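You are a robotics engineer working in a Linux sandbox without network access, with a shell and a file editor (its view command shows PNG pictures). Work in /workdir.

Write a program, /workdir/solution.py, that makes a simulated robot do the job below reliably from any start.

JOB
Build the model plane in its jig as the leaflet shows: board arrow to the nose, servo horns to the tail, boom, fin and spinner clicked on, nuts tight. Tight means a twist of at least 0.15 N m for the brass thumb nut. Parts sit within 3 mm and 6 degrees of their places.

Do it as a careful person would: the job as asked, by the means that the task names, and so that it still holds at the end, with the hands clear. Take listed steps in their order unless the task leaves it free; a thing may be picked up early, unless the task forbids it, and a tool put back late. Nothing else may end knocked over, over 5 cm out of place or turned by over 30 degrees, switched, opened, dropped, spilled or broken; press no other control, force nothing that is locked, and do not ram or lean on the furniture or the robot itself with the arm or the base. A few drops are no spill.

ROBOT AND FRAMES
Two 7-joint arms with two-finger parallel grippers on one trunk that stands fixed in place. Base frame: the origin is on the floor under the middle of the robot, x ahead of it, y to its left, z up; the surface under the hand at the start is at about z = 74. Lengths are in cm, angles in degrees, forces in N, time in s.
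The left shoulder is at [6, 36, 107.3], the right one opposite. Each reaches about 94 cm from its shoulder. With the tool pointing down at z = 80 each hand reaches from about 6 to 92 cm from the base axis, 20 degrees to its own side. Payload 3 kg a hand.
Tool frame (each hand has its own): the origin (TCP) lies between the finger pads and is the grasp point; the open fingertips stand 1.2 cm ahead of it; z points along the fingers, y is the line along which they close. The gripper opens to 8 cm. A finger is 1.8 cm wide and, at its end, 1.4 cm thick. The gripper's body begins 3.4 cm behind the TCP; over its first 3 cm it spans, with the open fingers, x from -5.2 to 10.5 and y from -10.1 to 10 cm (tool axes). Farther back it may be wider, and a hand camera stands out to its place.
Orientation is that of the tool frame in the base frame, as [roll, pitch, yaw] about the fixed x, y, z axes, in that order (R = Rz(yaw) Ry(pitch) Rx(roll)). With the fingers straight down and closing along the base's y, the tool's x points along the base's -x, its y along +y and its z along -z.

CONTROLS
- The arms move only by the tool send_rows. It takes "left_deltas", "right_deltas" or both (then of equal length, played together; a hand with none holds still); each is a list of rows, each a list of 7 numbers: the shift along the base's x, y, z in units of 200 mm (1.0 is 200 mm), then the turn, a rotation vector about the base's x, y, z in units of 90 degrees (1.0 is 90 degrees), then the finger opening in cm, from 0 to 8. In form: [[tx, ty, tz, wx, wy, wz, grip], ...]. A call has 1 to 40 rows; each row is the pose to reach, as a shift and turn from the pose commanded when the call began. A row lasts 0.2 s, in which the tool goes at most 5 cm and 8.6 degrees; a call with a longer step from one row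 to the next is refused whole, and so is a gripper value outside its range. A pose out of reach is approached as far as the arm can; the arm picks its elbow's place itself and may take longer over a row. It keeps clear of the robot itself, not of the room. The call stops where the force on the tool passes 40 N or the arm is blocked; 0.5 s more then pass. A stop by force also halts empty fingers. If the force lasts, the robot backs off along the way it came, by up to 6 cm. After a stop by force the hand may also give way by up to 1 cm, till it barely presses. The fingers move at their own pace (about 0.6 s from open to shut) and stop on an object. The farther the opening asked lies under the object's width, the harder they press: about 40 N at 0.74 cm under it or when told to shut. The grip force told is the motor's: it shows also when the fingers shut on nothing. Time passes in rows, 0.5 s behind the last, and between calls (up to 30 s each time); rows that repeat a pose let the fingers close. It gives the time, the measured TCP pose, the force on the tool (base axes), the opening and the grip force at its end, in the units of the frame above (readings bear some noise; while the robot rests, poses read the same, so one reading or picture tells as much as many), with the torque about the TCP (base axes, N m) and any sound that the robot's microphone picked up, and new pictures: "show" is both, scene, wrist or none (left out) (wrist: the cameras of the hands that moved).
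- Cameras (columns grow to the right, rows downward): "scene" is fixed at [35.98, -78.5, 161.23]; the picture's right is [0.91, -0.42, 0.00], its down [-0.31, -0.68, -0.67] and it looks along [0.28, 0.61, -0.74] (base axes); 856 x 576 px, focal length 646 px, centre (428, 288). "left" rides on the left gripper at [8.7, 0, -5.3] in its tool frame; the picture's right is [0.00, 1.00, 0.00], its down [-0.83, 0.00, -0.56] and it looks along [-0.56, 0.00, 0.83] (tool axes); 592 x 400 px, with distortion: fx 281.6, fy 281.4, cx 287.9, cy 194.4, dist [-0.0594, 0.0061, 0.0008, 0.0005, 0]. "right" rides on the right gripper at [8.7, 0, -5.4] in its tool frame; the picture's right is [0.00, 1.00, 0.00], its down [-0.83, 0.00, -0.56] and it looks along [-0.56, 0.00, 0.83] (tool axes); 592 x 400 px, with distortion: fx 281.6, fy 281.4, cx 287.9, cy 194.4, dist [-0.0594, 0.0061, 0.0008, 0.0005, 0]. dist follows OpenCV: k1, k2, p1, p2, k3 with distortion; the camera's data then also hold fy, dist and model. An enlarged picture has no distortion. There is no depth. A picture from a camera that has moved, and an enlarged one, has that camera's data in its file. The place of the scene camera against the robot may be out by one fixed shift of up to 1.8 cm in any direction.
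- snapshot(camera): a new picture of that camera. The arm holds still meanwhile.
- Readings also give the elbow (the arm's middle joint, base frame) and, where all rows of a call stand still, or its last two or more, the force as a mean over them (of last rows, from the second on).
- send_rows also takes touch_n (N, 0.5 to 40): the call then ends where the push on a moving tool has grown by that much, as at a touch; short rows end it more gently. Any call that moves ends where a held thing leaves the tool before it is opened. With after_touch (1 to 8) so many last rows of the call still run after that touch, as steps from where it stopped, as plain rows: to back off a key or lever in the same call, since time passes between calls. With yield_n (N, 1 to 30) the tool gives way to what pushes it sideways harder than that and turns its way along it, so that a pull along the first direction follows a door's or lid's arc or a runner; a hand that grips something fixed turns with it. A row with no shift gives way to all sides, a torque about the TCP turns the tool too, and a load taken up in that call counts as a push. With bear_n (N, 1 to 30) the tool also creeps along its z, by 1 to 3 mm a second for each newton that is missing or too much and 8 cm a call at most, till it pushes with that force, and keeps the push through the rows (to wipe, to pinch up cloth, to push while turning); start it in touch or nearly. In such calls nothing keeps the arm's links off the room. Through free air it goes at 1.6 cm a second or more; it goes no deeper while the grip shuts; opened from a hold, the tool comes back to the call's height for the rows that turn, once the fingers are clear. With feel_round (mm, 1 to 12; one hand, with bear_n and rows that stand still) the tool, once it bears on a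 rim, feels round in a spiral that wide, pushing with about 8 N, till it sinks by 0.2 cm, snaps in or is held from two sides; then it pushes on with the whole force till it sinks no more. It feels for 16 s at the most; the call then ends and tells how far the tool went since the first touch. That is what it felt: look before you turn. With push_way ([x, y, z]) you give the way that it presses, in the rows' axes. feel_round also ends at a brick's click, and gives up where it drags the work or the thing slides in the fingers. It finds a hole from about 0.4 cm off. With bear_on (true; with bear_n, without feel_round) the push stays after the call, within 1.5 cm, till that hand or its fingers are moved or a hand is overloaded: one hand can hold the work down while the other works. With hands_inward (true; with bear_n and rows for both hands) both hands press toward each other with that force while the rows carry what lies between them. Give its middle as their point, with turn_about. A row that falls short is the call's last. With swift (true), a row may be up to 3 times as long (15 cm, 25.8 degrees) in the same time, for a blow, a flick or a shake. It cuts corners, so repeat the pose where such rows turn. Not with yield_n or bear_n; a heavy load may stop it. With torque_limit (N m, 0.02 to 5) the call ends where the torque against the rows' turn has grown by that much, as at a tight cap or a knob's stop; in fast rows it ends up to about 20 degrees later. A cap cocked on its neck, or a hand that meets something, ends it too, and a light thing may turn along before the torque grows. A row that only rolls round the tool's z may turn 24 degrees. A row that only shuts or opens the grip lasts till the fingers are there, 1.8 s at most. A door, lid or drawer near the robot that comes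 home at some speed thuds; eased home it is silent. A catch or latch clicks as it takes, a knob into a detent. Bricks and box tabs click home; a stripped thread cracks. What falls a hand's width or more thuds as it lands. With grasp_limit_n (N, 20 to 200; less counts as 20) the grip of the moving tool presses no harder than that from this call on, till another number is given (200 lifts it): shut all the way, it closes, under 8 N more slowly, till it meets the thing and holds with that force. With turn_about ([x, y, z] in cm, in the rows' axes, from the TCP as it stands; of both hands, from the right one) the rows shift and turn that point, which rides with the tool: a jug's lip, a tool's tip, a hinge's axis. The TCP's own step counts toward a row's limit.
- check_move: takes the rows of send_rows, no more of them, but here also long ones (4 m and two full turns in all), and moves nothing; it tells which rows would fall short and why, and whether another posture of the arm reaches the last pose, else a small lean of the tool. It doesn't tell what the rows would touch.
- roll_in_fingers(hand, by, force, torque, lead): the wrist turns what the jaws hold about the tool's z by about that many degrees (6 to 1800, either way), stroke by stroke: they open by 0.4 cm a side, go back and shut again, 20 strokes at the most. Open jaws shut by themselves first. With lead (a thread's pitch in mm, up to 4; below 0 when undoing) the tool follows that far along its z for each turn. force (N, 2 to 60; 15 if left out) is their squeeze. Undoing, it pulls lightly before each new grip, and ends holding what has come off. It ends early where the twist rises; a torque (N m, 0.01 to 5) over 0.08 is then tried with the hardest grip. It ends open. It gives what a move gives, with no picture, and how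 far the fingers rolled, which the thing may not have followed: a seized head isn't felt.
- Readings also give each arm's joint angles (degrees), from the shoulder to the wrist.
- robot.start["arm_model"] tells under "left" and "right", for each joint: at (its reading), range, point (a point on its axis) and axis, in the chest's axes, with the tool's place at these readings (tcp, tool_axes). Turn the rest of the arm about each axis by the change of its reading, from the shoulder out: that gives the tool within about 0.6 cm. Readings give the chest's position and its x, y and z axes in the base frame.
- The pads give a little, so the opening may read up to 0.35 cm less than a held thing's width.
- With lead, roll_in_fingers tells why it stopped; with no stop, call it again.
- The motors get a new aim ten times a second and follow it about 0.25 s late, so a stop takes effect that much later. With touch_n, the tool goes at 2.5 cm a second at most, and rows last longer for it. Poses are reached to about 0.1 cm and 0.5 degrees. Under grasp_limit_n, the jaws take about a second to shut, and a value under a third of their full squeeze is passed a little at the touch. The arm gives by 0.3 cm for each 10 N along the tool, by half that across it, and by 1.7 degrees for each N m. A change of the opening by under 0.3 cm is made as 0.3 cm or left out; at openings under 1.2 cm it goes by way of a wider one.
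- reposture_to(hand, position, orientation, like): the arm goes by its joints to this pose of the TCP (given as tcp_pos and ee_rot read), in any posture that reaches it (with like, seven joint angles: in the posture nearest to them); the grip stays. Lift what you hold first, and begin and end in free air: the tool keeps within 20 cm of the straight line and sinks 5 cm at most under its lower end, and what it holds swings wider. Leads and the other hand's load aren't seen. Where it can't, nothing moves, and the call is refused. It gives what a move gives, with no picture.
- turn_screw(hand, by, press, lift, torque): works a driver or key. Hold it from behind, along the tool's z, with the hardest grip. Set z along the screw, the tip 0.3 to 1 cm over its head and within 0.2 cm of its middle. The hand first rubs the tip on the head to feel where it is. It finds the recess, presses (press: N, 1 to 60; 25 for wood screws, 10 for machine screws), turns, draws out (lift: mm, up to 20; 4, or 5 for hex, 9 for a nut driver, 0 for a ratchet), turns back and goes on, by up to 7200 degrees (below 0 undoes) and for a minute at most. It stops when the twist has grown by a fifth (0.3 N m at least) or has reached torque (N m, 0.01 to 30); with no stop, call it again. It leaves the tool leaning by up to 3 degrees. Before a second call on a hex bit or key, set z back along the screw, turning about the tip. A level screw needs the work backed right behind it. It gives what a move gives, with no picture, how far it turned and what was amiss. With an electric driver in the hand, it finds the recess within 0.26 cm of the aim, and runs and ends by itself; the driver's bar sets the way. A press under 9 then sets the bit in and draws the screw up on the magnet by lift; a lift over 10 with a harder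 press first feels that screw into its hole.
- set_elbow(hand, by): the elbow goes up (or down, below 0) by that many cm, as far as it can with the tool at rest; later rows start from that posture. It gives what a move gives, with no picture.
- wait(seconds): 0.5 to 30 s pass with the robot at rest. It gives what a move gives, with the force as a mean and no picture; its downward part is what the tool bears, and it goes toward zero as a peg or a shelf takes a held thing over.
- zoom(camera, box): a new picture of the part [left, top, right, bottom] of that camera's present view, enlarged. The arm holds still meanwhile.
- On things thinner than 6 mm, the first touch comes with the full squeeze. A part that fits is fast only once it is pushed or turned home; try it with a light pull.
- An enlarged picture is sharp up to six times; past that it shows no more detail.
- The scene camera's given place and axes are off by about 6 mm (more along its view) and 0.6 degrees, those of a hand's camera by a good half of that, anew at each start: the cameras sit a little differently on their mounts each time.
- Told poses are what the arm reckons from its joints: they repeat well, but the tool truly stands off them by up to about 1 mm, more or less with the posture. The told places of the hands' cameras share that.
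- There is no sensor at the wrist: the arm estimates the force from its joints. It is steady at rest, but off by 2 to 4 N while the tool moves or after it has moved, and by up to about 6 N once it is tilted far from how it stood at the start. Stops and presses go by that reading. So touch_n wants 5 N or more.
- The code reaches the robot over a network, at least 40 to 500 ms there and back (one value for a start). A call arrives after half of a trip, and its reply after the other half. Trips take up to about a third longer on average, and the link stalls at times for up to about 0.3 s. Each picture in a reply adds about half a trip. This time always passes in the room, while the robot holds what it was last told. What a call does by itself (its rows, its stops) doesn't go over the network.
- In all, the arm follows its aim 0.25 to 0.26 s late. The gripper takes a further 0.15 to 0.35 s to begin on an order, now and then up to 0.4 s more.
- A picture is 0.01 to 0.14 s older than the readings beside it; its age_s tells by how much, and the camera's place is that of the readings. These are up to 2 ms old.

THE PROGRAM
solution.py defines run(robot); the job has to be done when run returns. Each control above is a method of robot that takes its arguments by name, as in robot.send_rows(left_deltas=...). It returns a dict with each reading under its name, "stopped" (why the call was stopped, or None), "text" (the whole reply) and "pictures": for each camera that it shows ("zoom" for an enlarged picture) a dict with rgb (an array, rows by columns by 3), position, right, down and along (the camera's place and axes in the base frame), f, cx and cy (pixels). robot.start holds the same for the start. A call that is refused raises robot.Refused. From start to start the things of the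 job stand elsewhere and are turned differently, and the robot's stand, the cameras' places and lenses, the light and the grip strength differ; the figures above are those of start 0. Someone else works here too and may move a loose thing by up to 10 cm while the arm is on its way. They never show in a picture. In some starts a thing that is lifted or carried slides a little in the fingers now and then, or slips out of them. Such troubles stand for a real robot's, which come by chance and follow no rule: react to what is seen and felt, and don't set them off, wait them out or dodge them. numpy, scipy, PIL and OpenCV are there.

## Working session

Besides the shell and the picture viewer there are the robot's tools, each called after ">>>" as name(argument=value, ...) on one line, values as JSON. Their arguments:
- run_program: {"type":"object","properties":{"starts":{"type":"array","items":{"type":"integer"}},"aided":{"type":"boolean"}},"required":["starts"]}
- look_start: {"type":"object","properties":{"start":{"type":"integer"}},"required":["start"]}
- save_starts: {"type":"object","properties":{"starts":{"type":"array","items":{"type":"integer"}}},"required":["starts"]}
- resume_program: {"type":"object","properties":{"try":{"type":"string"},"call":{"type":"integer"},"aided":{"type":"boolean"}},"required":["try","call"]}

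Start 0 reads:
t: 0.0
left_tcp_pos: [59.11, 29.95, 107.67]
left_ee_rot: [179.9, -0.1, 179.9]
left_contact_force: [0.0, 0.0, 0.0]
left_ft_torque: [0.0, 0.0, 0.0]
left_finger_gap: 8.0
left_grasp_force: 0.0
left_joint angles: [3.9, -2.4, 2.5, 120.5, 0.1, 62.0, 6.4]
left_elbow: [12.91, 35.19, 139.2]
right_tcp_pos: [60.08, -24.24, 112.27]
right_ee_rot: [180.0, 0.0, -180.0]
right_contact_force: [0.0, 0.0, 0.0]
right_ft_torque: [0.0, 0.0, 0.0]
right_finger_gap: 8.0
right_grasp_force: 0.0
right_joint angles: [7.2, -0.9, 5.0, 111.9, 0.1, 69.0, 12.2]
right_elbow: [13.48, -34.31, 139.0]
chest position: [0.0, 0.02, 107.29]
chest axes: [[1.0, -0.0002, 0.0], [0.0002, 1.0, 0.0], [0.0, 0.0, 1.0]]
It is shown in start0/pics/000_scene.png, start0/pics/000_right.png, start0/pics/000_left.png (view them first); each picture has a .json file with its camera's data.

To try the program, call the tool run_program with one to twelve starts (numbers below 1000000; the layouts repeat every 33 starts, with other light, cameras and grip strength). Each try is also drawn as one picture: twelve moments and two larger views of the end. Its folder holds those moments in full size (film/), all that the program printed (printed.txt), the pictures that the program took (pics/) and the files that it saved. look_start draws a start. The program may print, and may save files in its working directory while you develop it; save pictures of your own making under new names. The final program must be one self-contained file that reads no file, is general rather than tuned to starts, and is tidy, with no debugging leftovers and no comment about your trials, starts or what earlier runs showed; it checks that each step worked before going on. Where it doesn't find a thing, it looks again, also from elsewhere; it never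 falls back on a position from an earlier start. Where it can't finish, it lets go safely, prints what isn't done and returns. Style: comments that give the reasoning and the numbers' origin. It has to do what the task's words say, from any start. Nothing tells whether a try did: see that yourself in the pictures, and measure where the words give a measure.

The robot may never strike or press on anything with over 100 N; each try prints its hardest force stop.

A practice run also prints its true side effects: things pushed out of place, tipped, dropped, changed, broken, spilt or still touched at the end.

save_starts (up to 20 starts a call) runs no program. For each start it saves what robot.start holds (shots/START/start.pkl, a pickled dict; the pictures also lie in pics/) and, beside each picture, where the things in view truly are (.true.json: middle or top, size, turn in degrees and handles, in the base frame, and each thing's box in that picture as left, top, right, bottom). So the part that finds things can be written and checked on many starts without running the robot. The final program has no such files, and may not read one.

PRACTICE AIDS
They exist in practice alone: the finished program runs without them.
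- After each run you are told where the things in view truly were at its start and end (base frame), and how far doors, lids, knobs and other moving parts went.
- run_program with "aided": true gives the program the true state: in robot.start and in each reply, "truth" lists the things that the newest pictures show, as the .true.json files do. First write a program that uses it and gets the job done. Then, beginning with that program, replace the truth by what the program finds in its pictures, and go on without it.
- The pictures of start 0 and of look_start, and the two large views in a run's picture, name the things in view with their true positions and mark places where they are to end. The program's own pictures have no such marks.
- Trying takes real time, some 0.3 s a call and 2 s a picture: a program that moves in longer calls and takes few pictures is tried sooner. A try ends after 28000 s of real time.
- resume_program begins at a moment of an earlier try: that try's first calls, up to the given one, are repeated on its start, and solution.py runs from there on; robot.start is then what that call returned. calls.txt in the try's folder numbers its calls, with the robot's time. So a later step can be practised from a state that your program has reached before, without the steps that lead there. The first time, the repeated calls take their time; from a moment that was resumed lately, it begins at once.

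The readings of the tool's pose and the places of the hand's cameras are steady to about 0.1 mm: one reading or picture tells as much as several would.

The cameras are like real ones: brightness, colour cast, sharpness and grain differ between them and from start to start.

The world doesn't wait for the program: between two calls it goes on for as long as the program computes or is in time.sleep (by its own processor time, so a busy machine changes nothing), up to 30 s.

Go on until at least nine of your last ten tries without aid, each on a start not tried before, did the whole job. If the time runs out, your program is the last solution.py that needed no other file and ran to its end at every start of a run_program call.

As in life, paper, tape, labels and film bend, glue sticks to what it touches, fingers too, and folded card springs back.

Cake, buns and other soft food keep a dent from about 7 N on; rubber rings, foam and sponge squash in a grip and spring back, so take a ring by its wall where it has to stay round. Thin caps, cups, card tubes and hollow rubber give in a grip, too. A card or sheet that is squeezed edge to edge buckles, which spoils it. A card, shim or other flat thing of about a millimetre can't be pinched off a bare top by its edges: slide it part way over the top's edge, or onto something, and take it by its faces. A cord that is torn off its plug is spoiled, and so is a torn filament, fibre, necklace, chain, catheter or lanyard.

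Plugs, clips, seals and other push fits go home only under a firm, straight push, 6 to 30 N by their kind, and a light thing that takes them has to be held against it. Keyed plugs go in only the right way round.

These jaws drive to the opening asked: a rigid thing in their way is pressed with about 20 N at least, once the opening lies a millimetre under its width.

```bash
cd /workdir; ls -laR . | head -60; cat start0/pics/*.json; nproc; free -g; python3 -V
```

```text
.:
total 16
drwxr-xr-x  4 agent agent 4096 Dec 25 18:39 .
drwxr-xr-x 22 root  root  4096 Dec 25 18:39 ..
drwxr-xr-x  2 agent agent 4096 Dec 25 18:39 pics
drwxr-xr-x  3 agent agent 4096 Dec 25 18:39 start0

./pics:
total 8
drwxr-xr-x 2 agent agent 4096 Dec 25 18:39 .
drwxr-xr-x 4 agent agent 4096 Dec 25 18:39 ..

./start0:
total 12
drwxr-xr-x 3 agent agent 4096 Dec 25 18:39 .
drwxr-xr-x 4 agent agent 4096 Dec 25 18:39 ..
drwxr-xr-x 2 agent agent 4096 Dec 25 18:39 pics

./start0/pics:
total 1368
drwxr-xr-x 2 agent agent   4096 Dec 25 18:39 .
drwxr-xr-x 3 agent agent   4096 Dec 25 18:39 ..
-rw-r--r-- 1 agent agent    271 Jan  1  1970 000_left.json
-rw-r--r-- 1 agent agent 316305 Jan  1  1970 000_left.png
-rw-r--r-- 1 agent agent    274 Jan  1  1970 000_right.json
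-rw-r--r-- 1 agent agent 297466 Jan  1  1970 000_right.png
-rw-r--r-- 1 agent agent    196 Jan  1  1970 000_scene.json
-rw-r--r-- 1 agent agent 759239 Jan  1  1970 000_scene.png
{"position": [50.59, 29.98, 113.03], "right": [0.0018, 1.0, 0.0004], "down": [0.8284, -0.0017, 0.5602], "along": [0.5602, -0.0006, -0.8284], "f": 281.6, "cx": 287.9, "cy": 194.4, "fy": 281.4, "dist": [-0.0594, 0.0061, 0.0008, 0.0005, 0], "model": "radial", "age_s": 0.02}{"position": [51.48, -24.26, 117.57], "right": [0.0005, 1.0, -0.0007], "down": [0.8276, -0.0001, 0.5613], "along": [0.5613, -0.0009, -0.8276], "f": 281.6, "cx": 287.9, "cy": 194.4, "fy": 281.4, "dist": [-0.0594, 0.0061, 0.0008, 0.0005, 0], "model": "radial", "age_s": 0.049}{"position": [35.98, -78.5, 161.23], "right": [0.9073, -0.4205, 0.0], "down": [-0.3132, -0.6757, -0.6673], "along": [0.2806, 0.6054, -0.7448], "f": 646.0, "cx": 428.0, "cy": 288.0, "age_s": 0.095}2
               total        used        free      shared  buff/cache   available
Mem:               3           0           3           0           0           3
Swap:              0           0           0
Python 3.13.15
```

View /workdir/start0/pics/000_scene.png

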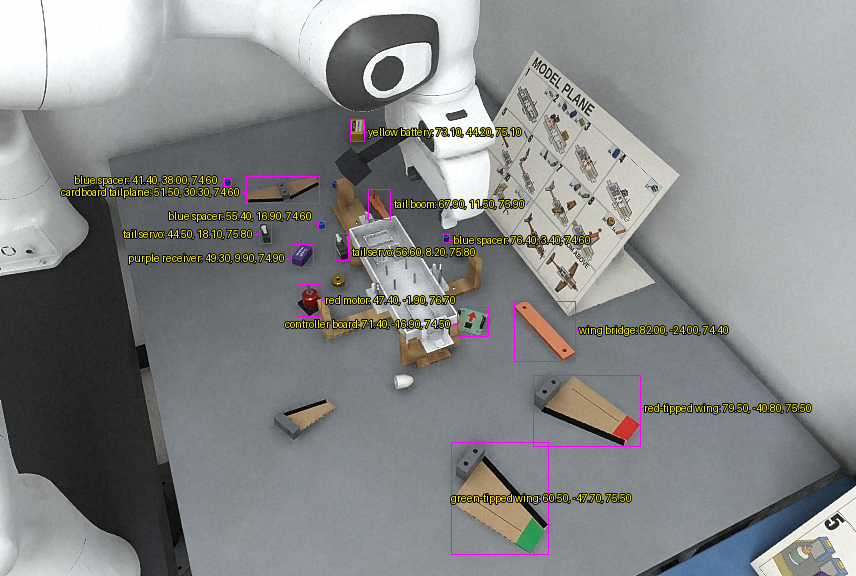

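View /workdir/start0/pics/000_right.png

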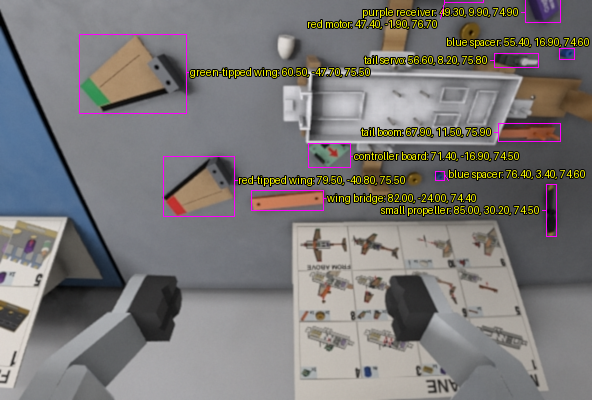

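View /workdir/start0/pics/000_left.png

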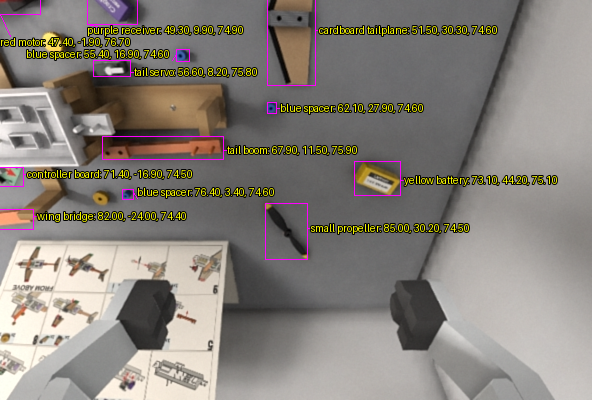

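>>> save_starts(starts=[0,1,2,3,4,5,6,7,8,9,10,11])

```text
shots/0: start.pkl, pics/000_scene.true.json, pics/000_right.true.json, pics/000_left.true.json
shots/1: start.pkl, pics/000_scene.true.json, pics/000_right.true.json, pics/000_left.true.json
shots/2: start.pkl, pics/000_scene.true.json, pics/000_right.true.json, pics/000_left.true.json
shots/3: start.pkl, pics/000_scene.true.json, pics/000_right.true.json, pics/000_left.true.json
shots/4: start.pkl, pics/000_scene.true.json, pics/000_right.true.json, pics/000_left.true.json
shots/5: start.pkl, pics/000_scene.true.json, pics/000_right.true.json, pics/000_left.true.json
shots/6: start.pkl, pics/000_scene.true.json, pics/000_right.true.json, pics/000_left.true.json
shots/7: start.pkl, pics/000_scene.true.json, pics/000_right.true.json, pics/000_left.true.json
shots/8: start.pkl, pics/000_scene.true.json, pics/000_right.true.json, pics/000_left.true.json
shots/9: start.pkl, pics/000_scene.true.json, pics/000_right.true.json, pics/000_left.true.json
shots/10: start.pkl, pics/000_scene.true.json, pics/000_right.true.json, pics/000_left.true.json
shots/11: start.pkl, pics/000_scene.true.json, pics/000_right.true.json, pics/000_left.true.json
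```

>>> look_start(start=1)

```text
t: 0.0
left_tcp_pos: [52.49, 19.91, 104.78]
left_ee_rot: [-180.0, -0.1, 179.9]
left_contact_force: [0.0, 0.0, 0.0]
left_ft_torque: [0.0, 0.0, 0.0]
left_finger_gap: 8.0
left_grasp_force: 0.2
left_joint angles: [14.2, -7.9, 4.8, 131.3, 0.8, 56.8, 18.4]
left_elbow: [9.51, 34.4, 139.69]
right_tcp_pos: [48.73, -24.23, 107.92]
right_ee_rot: [-180.0, 0.0, 179.9]
right_contact_force: [0.0, 0.0, 0.0]
right_ft_torque: [0.0, 0.0, 0.0]
right_finger_gap: 8.0
right_grasp_force: 0.1
right_joint angles: [6.7, -18.5, 8.2, 137.1, 3.0, 61.3, 13.1]
right_elbow: [3.6, -35.11, 139.89]
chest position: [0.02, 0.0, 107.3]
chest axes: [[1.0, -0.0002, 0.0], [0.0002, 1.0, 0.0], [0.0, 0.0, 1.0]]
pictures: runs/002_start1/pics/000_scene.png, runs/002_start1/pics/000_right.png, runs/002_start1/pics/000_left.png
```

```bash
cd /workdir; ls -R shots/0 runs; for f in shots/0/pics/*.true.json; do echo $f; cat $f; echo; done; python3 -c "
import pickle
d=pickle.load(open('shots/0/start.pkl','rb'))
for k,v in d.items():
    if k!='pictures': print(k, v)
    else:
        for c,p in v.items(): print(c,{a:(b if a!='rgb' else b.shape) for a,b in p.items()})
"; pip list 2>/dev/null
```

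```text
runs:
002_start1

runs/002_start1:
pics

runs/002_start1/pics:
000_left.json
000_left.png
000_right.json
000_right.png
000_scene.json
000_scene.png

shots/0:
pics
start.pkl

shots/0/pics:
000_left.json
000_left.png
000_left.true.json
000_right.json
000_right.png
000_right.true.json
000_scene.json
000_scene.png
000_scene.true.json
shots/0/pics/000_left.true.json
{"time_s": 0.0, "things": [{"name": "yellow battery", "centre": [73.1, 44.2, 75.1], "size": [6.2, 3.0, 2.2], "yaw": 67.0, "tilt": 0, "foot_top_z": [74.0, 76.2], "box": [354, 161, 400, 195]}, {"name": "purple receiver", "centre": [49.3, 9.9, 74.9], "size": [2.2, 4.0, 1.8], "yaw": 133.0, "tilt": 0, "foot_top_z": [74.0, 75.8], "box": [87, -22, 137, 24]}, {"name": "tail servo", "centre": [44.5, 18.1, 75.8], "size": [4.4, 1.3, 3.6], "yaw": 86.0, "tilt": 0, "foot_top_z": [74.0, 77.6]}, {"name": "tail servo", "centre": [56.6, 8.2, 75.8], "size": [4.4, 1.3, 3.6], "yaw": -89.0, "tilt": 0, "foot_top_z": [74.0, 77.6], "box": [93, 60, 130, 76]}, {"name": "blue spacer", "centre": [41.4, 38.0, 74.6], "size": [1.2, 1.2, 1.3], "yaw": 119.0, "tilt": 0, "foot_top_z": [74.0, 75.3]}, {"name": "blue spacer", "centre": [55.4, 16.9, 74.6], "size": [1.2, 1.2, 1.3], "yaw": -92.0, "tilt": 0, "foot_top_z": [74.0, 75.3], "box": [176, 49, 189, 61]}, {"name": "blue spacer", "centre": [62.1, 27.9, 74.6], "size": [1.2, 1.2, 1.3], "yaw": -93.0, "tilt": 0, "foot_top_z": [74.0, 75.3], "box": [267, 102, 276, 113]}, {"name": "blue spacer", "centre": [76.4, 3.4, 74.6], "size": [1.2, 1.2, 1.3], "yaw": 18.0, "tilt": 0, "foot_top_z": [74.0, 75.3], "box": [122, 189, 133, 199]}, {"name": "controller board", "centre": [71.4, -16.9, 74.5], "size": [5.0, 5.0, 1.1], "yaw": 46.0, "tilt": 0, "foot_top_z": [74.0, 75.1], "box": [-11, 167, 23, 186]}, {"name":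 "cardboard tailplane", "centre": [51.5, 30.3, 74.6], "size": [5.2, 15.2, 1.2], "yaw": -92.0, "tilt": 0, "foot_top_z": [74.0, 75.2], "box": [267, -26, 315, 85]}, {"name": "green-tipped wing", "centre": [60.5, -47.7, 75.5], "size": [8.8, 14.4, 3.0], "yaw": 29.0, "tilt": 0, "foot_top_z": [74.0, 77.0]}, {"name": "red-tipped wing", "centre": [79.5, -40.8, 75.5], "size": [8.8, 14.4, 3.0], "yaw": -157.0, "tilt": 0, "foot_top_z": [74.0, 77.0]}, {"name": "wing bridge", "centre": [82.0, -24.0, 74.4], "size": [2.6, 13.4, 0.8], "yaw": 7.0, "tilt": 0, "foot_top_z": [74.0, 74.8], "box": [-27, 209, 33, 229]}, {"name": "red motor", "centre": [47.4, -1.9, 76.7], "size": [3.8, 3.8, 5.5], "yaw": 107.0, "tilt": 0, "foot_top_z": [74.0, 79.5], "box": [-20, -16, 40, 14]}, {"name": "small propeller", "centre": [85.0, 30.2, 74.5], "size": [15.2, 1.7, 1.0], "yaw": -151.0, "tilt": 0, "foot_top_z": [74.0, 75.0], "box": [265, 203, 307, 259]}, {"name": "tail boom", "centre": [67.9, 11.5, 75.9], "size": [17.8, 2.0, 3.8], "yaw": -88.0, "tilt": 0, "foot_top_z": [74.0, 77.8], "box": [102, 136, 223, 159]}]}
shots/0/pics/000_right.true.json
{"time_s": 0.0, "things": [{"name": "yellow battery", "centre": [73.1, 44.2, 75.1], "size": [6.2, 3.0, 2.2], "yaw": 67.0, "tilt": 0, "foot_top_z": [74.0, 76.2]}, {"name": "purple receiver", "centre": [49.3, 9.9, 74.9], "size": [2.2, 4.0, 1.8], "yaw": 133.0, "tilt": 0, "foot_top_z": [74.0, 75.8], "box": [525, -17, 560, 22]}, {"name": "tail servo", "centre": [44.5, 18.1, 75.8], "size": [4.4, 1.3, 3.6], "yaw": 86.0, "tilt": 0, "foot_top_z": [74.0, 77.6]}, {"name": "tail servo", "centre": [56.6, 8.2, 75.8], "size": [4.4, 1.3, 3.6], "yaw": -89.0, "tilt": 0, "foot_top_z": [74.0, 77.6], "box": [494, 53, 538, 67]}, {"name": "blue spacer", "centre": [41.4, 38.0, 74.6], "size":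 [1.2, 1.2, 1.3], "yaw": 119.0, "tilt": 0, "foot_top_z": [74.0, 75.3]}, {"name": "blue spacer", "centre": [55.4, 16.9, 74.6], "size": [1.2, 1.2, 1.3], "yaw": -92.0, "tilt": 0, "foot_top_z": [74.0, 75.3], "box": [559, 48, 574, 59]}, {"name": "blue spacer", "centre": [62.1, 27.9, 74.6], "size": [1.2, 1.2, 1.3], "yaw": -93.0, "tilt": 0, "foot_top_z": [74.0, 75.3]}, {"name": "blue spacer", "centre": [76.4, 3.4, 74.6], "size": [1.2, 1.2, 1.3], "yaw": 18.0, "tilt": 0, "foot_top_z": [74.0, 75.3], "box": [435, 171, 444, 180]}, {"name": "controller board", "centre": [71.4, -16.9, 74.5], "size": [5.0, 5.0, 1.1], "yaw": 46.0, "tilt": 0, "foot_top_z": [74.0, 75.1], "box": [308, 143, 350, 167]}, {"name": "cardboard tailplane", "centre": [51.5, 30.3, 74.6], "size": [5.2, 15.2, 1.2], "yaw": -92.0, "tilt": 0, "foot_top_z": [74.0, 75.2]}, {"name": "green-tipped wing", "centre": [60.5, -47.7, 75.5], "size": [8.8, 14.4, 3.0], "yaw": 29.0, "tilt": 0, "foot_top_z": [74.0, 77.0], "box": [79, 34, 186, 113]}, {"name": "red-tipped wing", "centre": [79.5, -40.8, 75.5], "size": [8.8, 14.4, 3.0], "yaw": -157.0, "tilt": 0, "foot_top_z": [74.0, 77.0], "box": [163, 156, 234, 216]}, {"name": "wing bridge", "centre": [82.0, -24.0, 74.4], "size": [2.6, 13.4, 0.8], "yaw": 7.0, "tilt": 0, "foot_top_z": [74.0, 74.8], "box": [251, 190, 323, 210]}, {"name": "red motor", "centre": [47.4, -1.9, 76.7], "size": [3.8, 3.8, 5.5], "yaw": 107.0, "tilt": 0, "foot_top_z": [74.0, 79.5], "box": [444, -22, 483, 2]}, {"name": "small propeller", "centre": [85.0, 30.2, 74.5], "size": [15.2, 1.7, 1.0], "yaw": -151.0, "tilt": 0, "foot_top_z": [74.0, 75.0], "box": [546, 184, 556, 236]}, {"name": "tail boom", "centre": [67.9, 11.5, 75.9], "size": [17.8, 2.0, 3.8], "yaw": -88.0, "tilt": 0, "foot_top_z": [74.0, 77.8], "box": [498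, 123, 560, 141]}]}
shots/0/pics/000_scene.true.json
{"time_s": 0.0, "things": [{"name": "yellow battery", "centre": [73.1, 44.2, 75.1], "size": [6.2, 3.0, 2.2], "yaw": 67.0, "tilt": 0, "foot_top_z": [74.0, 76.2], "box": [350, 119, 364, 141]}, {"name": "purple receiver", "centre": [49.3, 9.9, 74.9], "size": [2.2, 4.0, 1.8], "yaw": 133.0, "tilt": 0, "foot_top_z": [74.0, 75.8], "box": [291, 244, 313, 267]}, {"name": "tail servo", "centre": [44.5, 18.1, 75.8], "size": [4.4, 1.3, 3.6], "yaw": 86.0, "tilt": 0, "foot_top_z": [74.0, 77.6], "box": [259, 223, 271, 243]}, {"name": "tail servo", "centre": [56.6, 8.2, 75.8], "size": [4.4, 1.3, 3.6], "yaw": -89.0, "tilt": 0, "foot_top_z": [74.0, 77.6], "box": [335, 233, 348, 260]}, {"name": "blue spacer", "centre": [41.4, 38.0, 74.6], "size": [1.2, 1.2, 1.3], "yaw": 119.0, "tilt": 0, "foot_top_z": [74.0, 75.3], "box": [224, 178, 231, 186]}, {"name": "blue spacer", "centre": [55.4, 16.9, 74.6], "size": [1.2, 1.2, 1.3], "yaw": -92.0, "tilt": 0, "foot_top_z": [74.0, 75.3], "box": [318, 221, 325, 229]}, {"name": "blue spacer", "centre": [62.1, 27.9, 74.6], "size": [1.2, 1.2, 1.3], "yaw": -93.0, "tilt": 0, "foot_top_z": [74.0, 75.3]}, {"name": "blue spacer", "centre": [76.4, 3.4, 74.6], "size": [1.2, 1.2, 1.3], "yaw": 18.0, "tilt": 0, "foot_top_z": [74.0, 75.3], "box": [443, 234, 449, 242]}, {"name": "controller board", "centre": [71.4, -16.9, 74.5], "size": [5.0, 5.0, 1.1], "yaw": 46.0, "tilt": 0, "foot_top_z": [74.0, 75.1], "box": [457, 307, 488, 336]}, {"name": "cardboard tailplane", "centre": [51.5, 30.3, 74.6], "size": [5.2, 15.2, 1.2], "yaw": -92.0, "tilt": 0, "foot_top_z": [74.0, 75.2], "box": [246, 176, 319, 203]}, {"name": "green-tipped wing", "centre": [60.5, -47.7, 75.5], "size": [8.8, 14.4, 3.0], "yaw": 29.0, "tilt": 0, "foot_top_z":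 [74.0, 77.0], "box": [451, 442, 548, 554]}, {"name": "red-tipped wing", "centre": [79.5, -40.8, 75.5], "size": [8.8, 14.4, 3.0], "yaw": -157.0, "tilt": 0, "foot_top_z": [74.0, 77.0], "box": [533, 375, 640, 446]}, {"name": "wing bridge", "centre": [82.0, -24.0, 74.4], "size": [2.6, 13.4, 0.8], "yaw": 7.0, "tilt": 0, "foot_top_z": [74.0, 74.8], "box": [514, 301, 575, 361]}, {"name": "red motor", "centre": [47.4, -1.9, 76.7], "size": [3.8, 3.8, 5.5], "yaw": 107.0, "tilt": 0, "foot_top_z": [74.0, 79.5], "box": [297, 284, 321, 316]}, {"name": "small propeller", "centre": [85.0, 30.2, 74.5], "size": [15.2, 1.7, 1.0], "yaw": -151.0, "tilt": 0, "foot_top_z": [74.0, 75.0]}, {"name": "tail boom", "centre": [67.9, 11.5, 75.9], "size": [17.8, 2.0, 3.8], "yaw": -88.0, "tilt": 0, "foot_top_z": [74.0, 77.8], "box": [368, 189, 390, 219]}]}
stopped None
text t: 0.0
left_tcp_pos: [59.11, 29.95, 107.67]
left_ee_rot: [179.9, -0.1, 179.9]
left_contact_force: [0.0, 0.0, 0.0]
left_ft_torque: [0.0, 0.0, 0.0]
left_finger_gap: 8.0
left_grasp_force: 0.0
left_joint angles: [3.9, -2.4, 2.5, 120.5, 0.1, 62.0, 6.4]
left_elbow: [12.91, 35.19, 139.2]
right_tcp_pos: [60.08, -24.24, 112.27]
right_ee_rot: [180.0, 0.0, -180.0]
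right_contact_force: [0.0, 0.0, 0.0]
right_ft_torque: [0.0, 0.0, 0.0]
right_finger_gap: 8.0
right_grasp_force: 0.0
right_joint angles: [7.2, -0.9, 5.0, 111.9, 0.1, 69.0, 12.2]
right_elbow: [13.48, -34.31, 139.0]
chest position: [0.0, 0.02, 107.29]
chest axes: [[1.0, -0.0002, 0.0], [0.0002, 1.0, 0.0], [0.0, 0.0, 1.0]]
t 0.0
left_tcp_pos [59.11, 29.95, 107.67]
left_ee_rot [179.9, -0.1, 179.9]
left_contact_force [0.0, 0.0, 0.0]
left_ft_torque [0.0, 0.0, 0.0]
left_finger_gap 8.0
left_grasp_force 0.0
left_joint angles [3.9, -2.4, 2.5, 120.5, 0.1, 62.0, 6.4]
left_elbow [12.91, 35.19, 139.2]
right_tcp_pos [60.08, -24.24, 112.27]
right_ee_rot [180.0, 0.0, -180.0]
right_contact_force [0.0, 0.0, 0.0]
right_ft_torque [0.0, 0.0, 0.0]
right_finger_gap 8.0
right_grasp_force 0.0
right_joint angles [7.2, -0.9, 5.0, 111.9, 0.1, 69.0, 12.2]
right_elbow [13.48, -34.31, 139.0]
chest position [0.0, 0.02, 107.29]
chest axes [[1.0, -0.0002, 0.0], [0.0002, 1.0, 0.0], [0.0, 0.0, 1.0]]
scene {'position': array([ 35.98, -78.5 , 161.23]), 'right': array([ 0.9073, -0.4205,  0.    ]), 'down': array([-0.3132, -0.6757, -0.6673]), 'along': array([ 0.2806,  0.6054, -0.7448]), 'f': 646.0, 'cx': 428.0, 'cy': 288.0, 'age_s': 0.095, 'rgb': (576, 856, 3)}
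right {'position': array([ 51.48, -24.26, 117.57]), 'right': array([ 5.e-04,  1.e+00, -7.e-04]), 'down': array([ 8.276e-01, -1.000e-04,  5.613e-01]), 'along': array([ 0.5613, -0.0009, -0.8276]), 'f': 281.6, 'cx': 287.9, 'cy': 194.4, 'fy': 281.4, 'dist': array([-0.0594,  0.0061,  0.0008,  0.0005,  0.    ]), 'model': 'radial', 'age_s': 0.049, 'rgb': (400, 592, 3)}
left {'position': array([ 50.59,  29.98, 113.03]), 'right': array([1.8e-03, 1.0e+00, 4.0e-04]), 'down': array([ 0.8284, -0.0017,  0.5602]), 'along': array([ 5.602e-01, -6.000e-04, -8.284e-01]), 'f': 281.6, 'cx': 287.9, 'cy': 194.4, 'fy': 281.4, 'dist': array([-0.0594,  0.0061,  0.0008,  0.0005,  0.    ]), 'model': 'radial', 'age_s': 0.02, 'rgb': (400, 592, 3)}
arm_model {'left': {'at': [3.93, -2.36, 2.53, 120.5, 0.07, 61.96, 6.35], 'range': [[-164.0, 164.0], [-99.0, 99.0], [-164.0, 164.0], [6.0, 174.0], [-164.0, 164.0], [-33.0, 179.0], [-209.0, 119.0]], 'point': [[6.0, 36.0, 0.0], [6.0, 36.0, 0.0], [4.7, 36.09, 31.57], [12.89, 35.16, 31.91], [50.41, 30.94, 21.07], [50.41, 30.94, 21.07], [59.13, 29.96, 10.36]], 'axis': [[0.0, 0.0, -1.0], [0.0685, 0.9977, 0.0], [0.041, -0.0028, -0.9992], [0.1124, 0.9937, 0.0018], [-0.8763, 0.0983, 0.4717], [0.1118, 0.9937, 0.0007], [0.0018, -0.0009, 1.0]], 'slides': [False, False, False, False, False, False, False], 'tcp': [59.12, 29.97, 0.36], 'tool_axes': [[-1.0, 0.0012, 0.0018], [0.0012, 1.0, 0.0009], [-0.0018, 0.0009, -1.0]]}, 'right': {'at': [7.25, -0.92, 5.0, 111.93, 0.08, 69.01, 12.22], 'range': [[-164.0, 164.0], [-99.0, 99.0], [-164.0, 164.0], [6.0, 174.0], [-164.0, 164.0], [-33.0, 179.0], [-209.0, 119.0]], 'point': [[6.0, -36.0, 0.0], [6.0, -36.0, 0.0], [5.49, -36.06, 31.6], [13.56, -34.31, 31.73], [51.48, -26.09, 25.66], [51.48, -26.09, 25.66], [60.08, -24.23, 14.96]], 'axis':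 [[0.0, 0.0, 1.0], [-0.1262, 0.992, 0.0], [-0.016, -0.002, 0.9999], [-0.2122, 0.9772, -0.0014], [0.9123, 0.1976, -0.3586], [-0.2117, 0.9773, -0.0001], [-0.0004, -0.0002, -1.0]], 'slides': [False, False, False, False, False, False, False], 'tcp': [60.07, -24.23, 4.96], 'tool_axes': [[-1.0, 0.0, 0.0004], [0.0, 1.0, -0.0002], [-0.0004, -0.0002, -1.0]]}}
```

View /workdir/runs/002_start1/pics/000_scene.png

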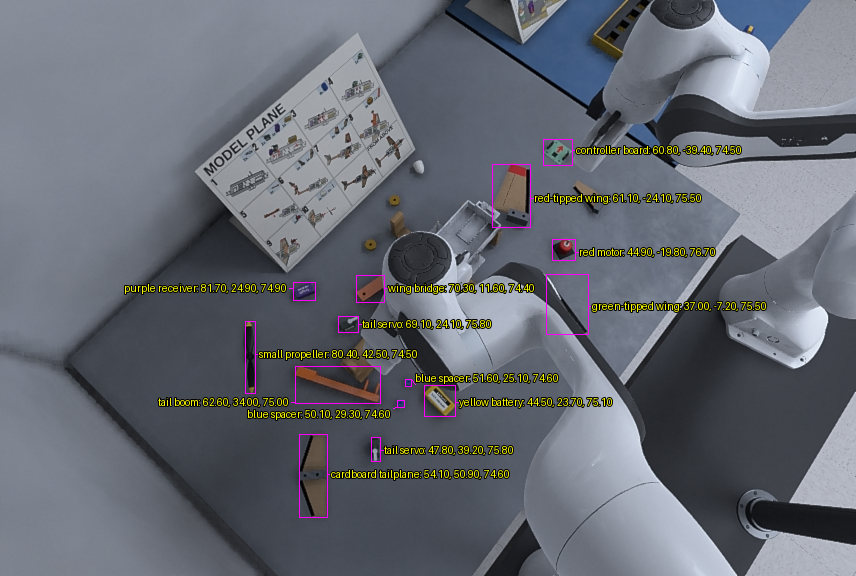

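```bash
cd /workdir; python3 -c "
import cv2, scipy, numpy; print(cv2.__version__, scipy.__version__, numpy.__version__)
import importlib
for m in ['torch','sklearn','skimage','numba','matplotlib','mujoco','onnxruntime','jax']:
    try: importlib.import_module(m); print(m,'ok')
    except Exception as e: print(m,'no')
"; which gcc g++ cc clang; lscpu | head -30
mkdir -p view; python3 -c "
import cv2, numpy as np
for k in range(2):
    ims=[cv2.imread(f'shots/{i}/pics/000_scene.png') for i in range(k*6,k*6+6)]
    ims=[cv2.resize(i,(856,576)) for i in ims]
    cv2.imwrite(f'view/m{k}.png',np.vstack([np.hstack(ims[j*2:j*2+2]) for j in range(3)]))
"
```

```text
4.12.0 1.16.1 2.3.5
torch no
sklearn no
skimage no
numba no
matplotlib no
mujoco ok
onnxruntime no
jax nowhich: no gcc in (/usr/local/sbin:/usr/local/bin:/usr/sbin:/usr/bin:/sbin:/bin)
which: no g++ in (/usr/local/sbin:/usr/local/bin:/usr/sbin:/usr/bin:/sbin:/bin)
which: no cc in (/usr/local/sbin:/usr/local/bin:/usr/sbin:/usr/bin:/sbin:/bin)
which: no clang in (/usr/local/sbin:/usr/local/bin:/usr/sbin:/usr/bin:/sbin:/bin)
bash: lscpu: command not found
```

View /workdir/view/m0.png

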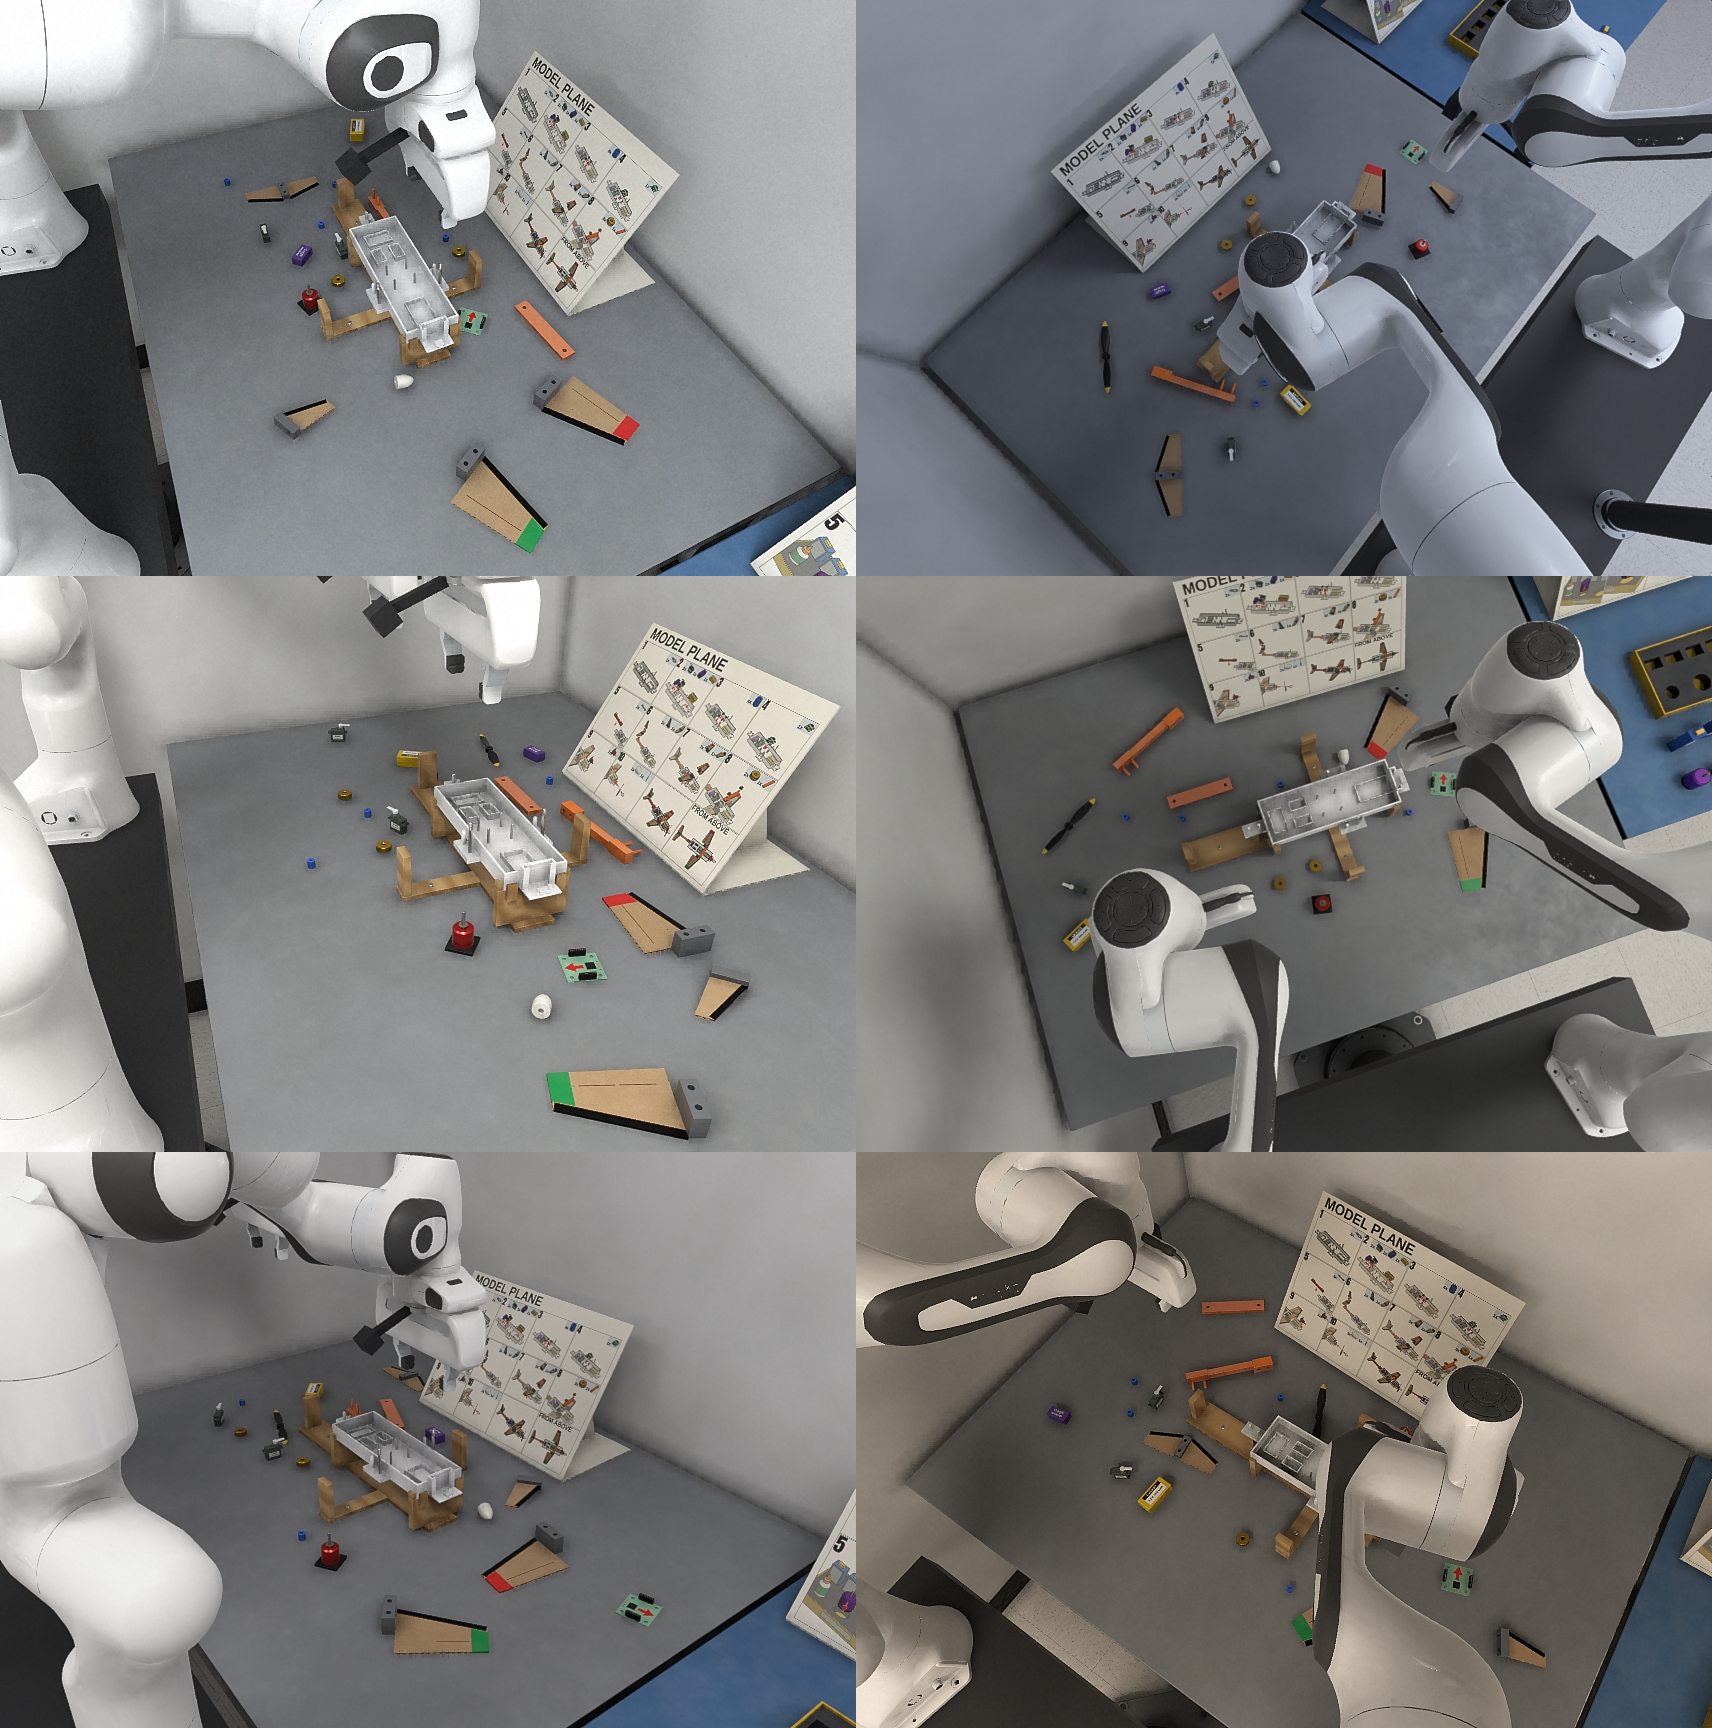

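```bash
cd /workdir; cat > solution.py <<'EOF'
import numpy as np, time
from scipy.spatial.transform import Rotation as Ro
def run(robot):
    s=robot.start
    print({k:v for k,v in s.items() if k=='truth'})
    # leaflet zooms from the scene camera
    t=time.time()
    robot.zoom(camera='scene', box=[550,40,850,330])
    for box in ([620,60,740,160],[700,90,840,200],[580,120,700,220],[670,150,800,250],[560,170,680,280],[640,200,780,320]):
        r=robot.zoom(camera='scene', box=box)
        print(r['text'], {k:(v if k!='rgb' else v.shape) for k,v in r['pictures']['zoom'].items()})
    print(time.time()-t)
    print(dir(robot))
EOF
```

```text
(no output)
```

>>> run_program(starts=[2], aided=true)

```text
start 2: the program ran to its end; ended at 3 s after 7 calls; force stops 0; side effects: none; picture: runs/003_start2/film.png
truly, at the start (base frame, cm): yellow battery middle [63.2, 36.3, 75.1], turned 150.0 degrees; purple receiver middle [86.1, 31.1, 74.9], turned -164.0 degrees; tail servo middle [52.7, 13.7, 75.8], turned -65.0 degrees; tail servo middle [52.6, 52.1, 75.8], turned 159.0 degrees; blue spacer middle [37.1, 7.6, 74.6], turned -17.0 degrees; blue spacer middle [49.4, 19.8, 74.6], turned 113.0 degrees; blue spacer middle [83.9, 20.2, 74.6], turned 163.0 degrees; blue spacer middle [64.9, 29.3, 74.6], turned 132.0 degrees; controller board middle [63.9, -26.7, 74.5], turned 167.0 degrees; cardboard tailplane middle [69.6, 8.0, 74.6], turned 3.0 degrees; green-tipped wing middle [57.4, -46.6, 75.5], turned -109.0 degrees; red-tipped wing middle [77.4, -22.1, 75.5], turned -3.0 degrees; wing bridge middle [76.0, 17.6, 74.4], turned 1.0 degrees; red motor middle [51.6, -17.5, 76.7], turned -39.0 degrees; small propeller middle [79.1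, 36.8, 74.5], turned -101.0 degrees; tail boom middle [83.0, 1.0, 75.0], turned 95.0 degrees
truly, at the end (base frame, cm): yellow battery middle [63.2, 36.3, 75.1], turned 150.0 degrees; purple receiver middle [86.1, 31.1, 74.9], turned -164.0 degrees; tail servo middle [52.7, 13.7, 75.8], turned -65.0 degrees; tail servo middle [52.6, 52.1, 75.8], turned 159.0 degrees; blue spacer middle [37.1, 7.6, 74.6], turned -17.0 degrees; blue spacer middle [49.4, 19.8, 74.6], turned 113.0 degrees; blue spacer middle [83.9, 20.2, 74.6], turned 163.0 degrees; blue spacer middle [64.9, 29.3, 74.6], turned 132.0 degrees; controller board middle [63.9, -26.7, 74.5], turned 167.0 degrees; cardboard tailplane middle [69.6, 8.0, 74.6], turned 3.0 degrees; green-tipped wing middle [57.4, -46.6, 75.5], turned -109.0 degrees; red-tipped wing middle [77.4, -22.1, 75.5], turned -3.0 degrees; wing bridge middle [76.0, 17.6, 74.4], turned 1.0 degrees; red motor middle [51.6, -17.5, 76.7], turned -39.0 degrees; small propeller middle [79.1, 36.8, 74.5], turned -101.0 degrees; tail boom middle [83.0, 1.0, 75.0], turned 95.0 degrees
7, 1.0], 'yaw': -101.0, 'tilt': 0, 'foot_top_z': [74.0, 75.0]}, {'name': 'tail boom', 'centre': [83.0, 1.0, 75.0], 'size': [17.8, 2.0, 3.8], 'yaw': 95.0, 'tilt': 90, 'foot_top_z': [74.0, 76.0]}]}
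5.76 times; it has an f, cx and cy of its own {'position': array([ 22.77, -88.36, 136.11]), 'right': array([ 0.941 , -0.3383,  0.    ]), 'down': array([-0.189 , -0.5257, -0.8294]), 'along': array([ 0.2806,  0.7805, -0.5586]), 'f': 4299.3, 'cx': -1023.5, 'cy': 1313.3, 'age_s': 0.097, 'rgb': (576, 856, 3)}
5.24 times; it has an f, cx and cy of its own {'position': array([ 22.77, -88.36, 136.11]), 'right': array([ 0.941 , -0.3383,  0.    ]), 'down': array([-0.189 , -0.5257, -0.8294]), 'along': array([ 0.2806,  0.7805, -0.5586]), 'f': 3908.4, 'cx': -1362.8, 'cy': 1036.8, 'age_s': 0.112, 'rgb': (576, 856, 3)}
5.76 times; it has an f, cx and cy of its own {'position': array([ 22.77, -88.36, 136.11]), 'right': array([ 0.941 , -0.3383,  0.    ]), 'down': array([-0.189 , -0.5257, -0.8294]), 'along': array([ 0.2806,  0.7805, -0.5586]), 'f': 4299.3, 'cx': -793.1, 'cy': 967.7, 'age_s': 0.108, 'rgb': (576, 856, 3)}
5.76 times; it has an f, cx and cy of its own {'position': array([ 22.77, -88.36, 136.11]), 'right': array([ 0.941 , -0.3383,  0.    ]), 'down': array([-0.189 , -0.5257, -0.8294]), 'along': array([ 0.2806,  0.7805, -0.5586]), 'f': 4299.3, 'cx': -1340.3, 'cy': 794.9, 'age_s': 0.113, 'rgb': (576, 856, 3)}
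5.24 times; it has an f, cx and cy of its own {'position': array([ 22.77, -88.36, 136.11]), 'right': array([ 0.941 , -0.3383,  0.    ]), 'down': array([-0.189 , -0.5257, -0.8294]), 'along': array([ 0.2806,  0.7805, -0.5586]), 'f': 3908.4, 'cx': -577.4, 'cy': 617.9, 'age_s': 0.119, 'rgb': (576, 856, 3)}
4.80 times; it has an f, cx and cy of its own {'position': array([ 22.77, -88.36, 136.11]), 'right': array([ 0.941 , -0.3383,  0.    ]), 'down': array([-0.189 , -0.5257, -0.8294]), 'along': array([ 0.2806,  0.7805, -0.5586]), 'f': 3582.7, 'cx': -925.6, 'cy': 422.4, 'age_s': 0.125, 'rgb': (576, 856, 3)}
4.316778182983398
['Refused', '__class__', '__delattr__', '__dict__', '__dir__', '__doc__', '__eq__', '__firstlineno__', '__format__', '__ge__', '__getattr__', '__getattribute__', '__getstate__', '__gt__', '__hash__', '__init__', '__init_subclass__', '__le__', '__lt__', '__module__', '__ne__', '__new__', '__reduce__', '__reduce_ex__', '__repr__', '__setattr__', '__sizeof__', '__static_attributes__', '__str__', '__subclasshook__', '__weakref__', '_answer', '_n', 'start']
```

```bash
cd /workdir; ls -R runs/003_start2; cat runs/003_start2/calls.txt
```

```text
runs/003_start2:
calls.txt
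film
film.png
pics
printed.txt
solution.py

runs/003_start2/film:
00_0s.png
01_0s.png
02_0s.png
03_0s.png
04_0s.png
05_0s.png
06_3s.png
07_3s.png
08_3s.png
09_3s.png
10_3s.png
11_3s.png

runs/003_start2/pics:
000_left.json
000_left.png
000_right.json
000_right.png
000_scene.json
000_scene.png
001_zoom.json
001_zoom.png
002_zoom.json
002_zoom.png
003_zoom.json
003_zoom.png
004_zoom.json
004_zoom.png
005_zoom.json
005_zoom.png
006_zoom.json
006_zoom.png
007_zoom.json
007_zoom.png
1 0.2 s zoom
2 0.7 s zoom
3 1.1 s zoom
4 1.5 s zoom
5 2.0 s zoom
6 2.4 s zoom
7 2.9 s zoom
```

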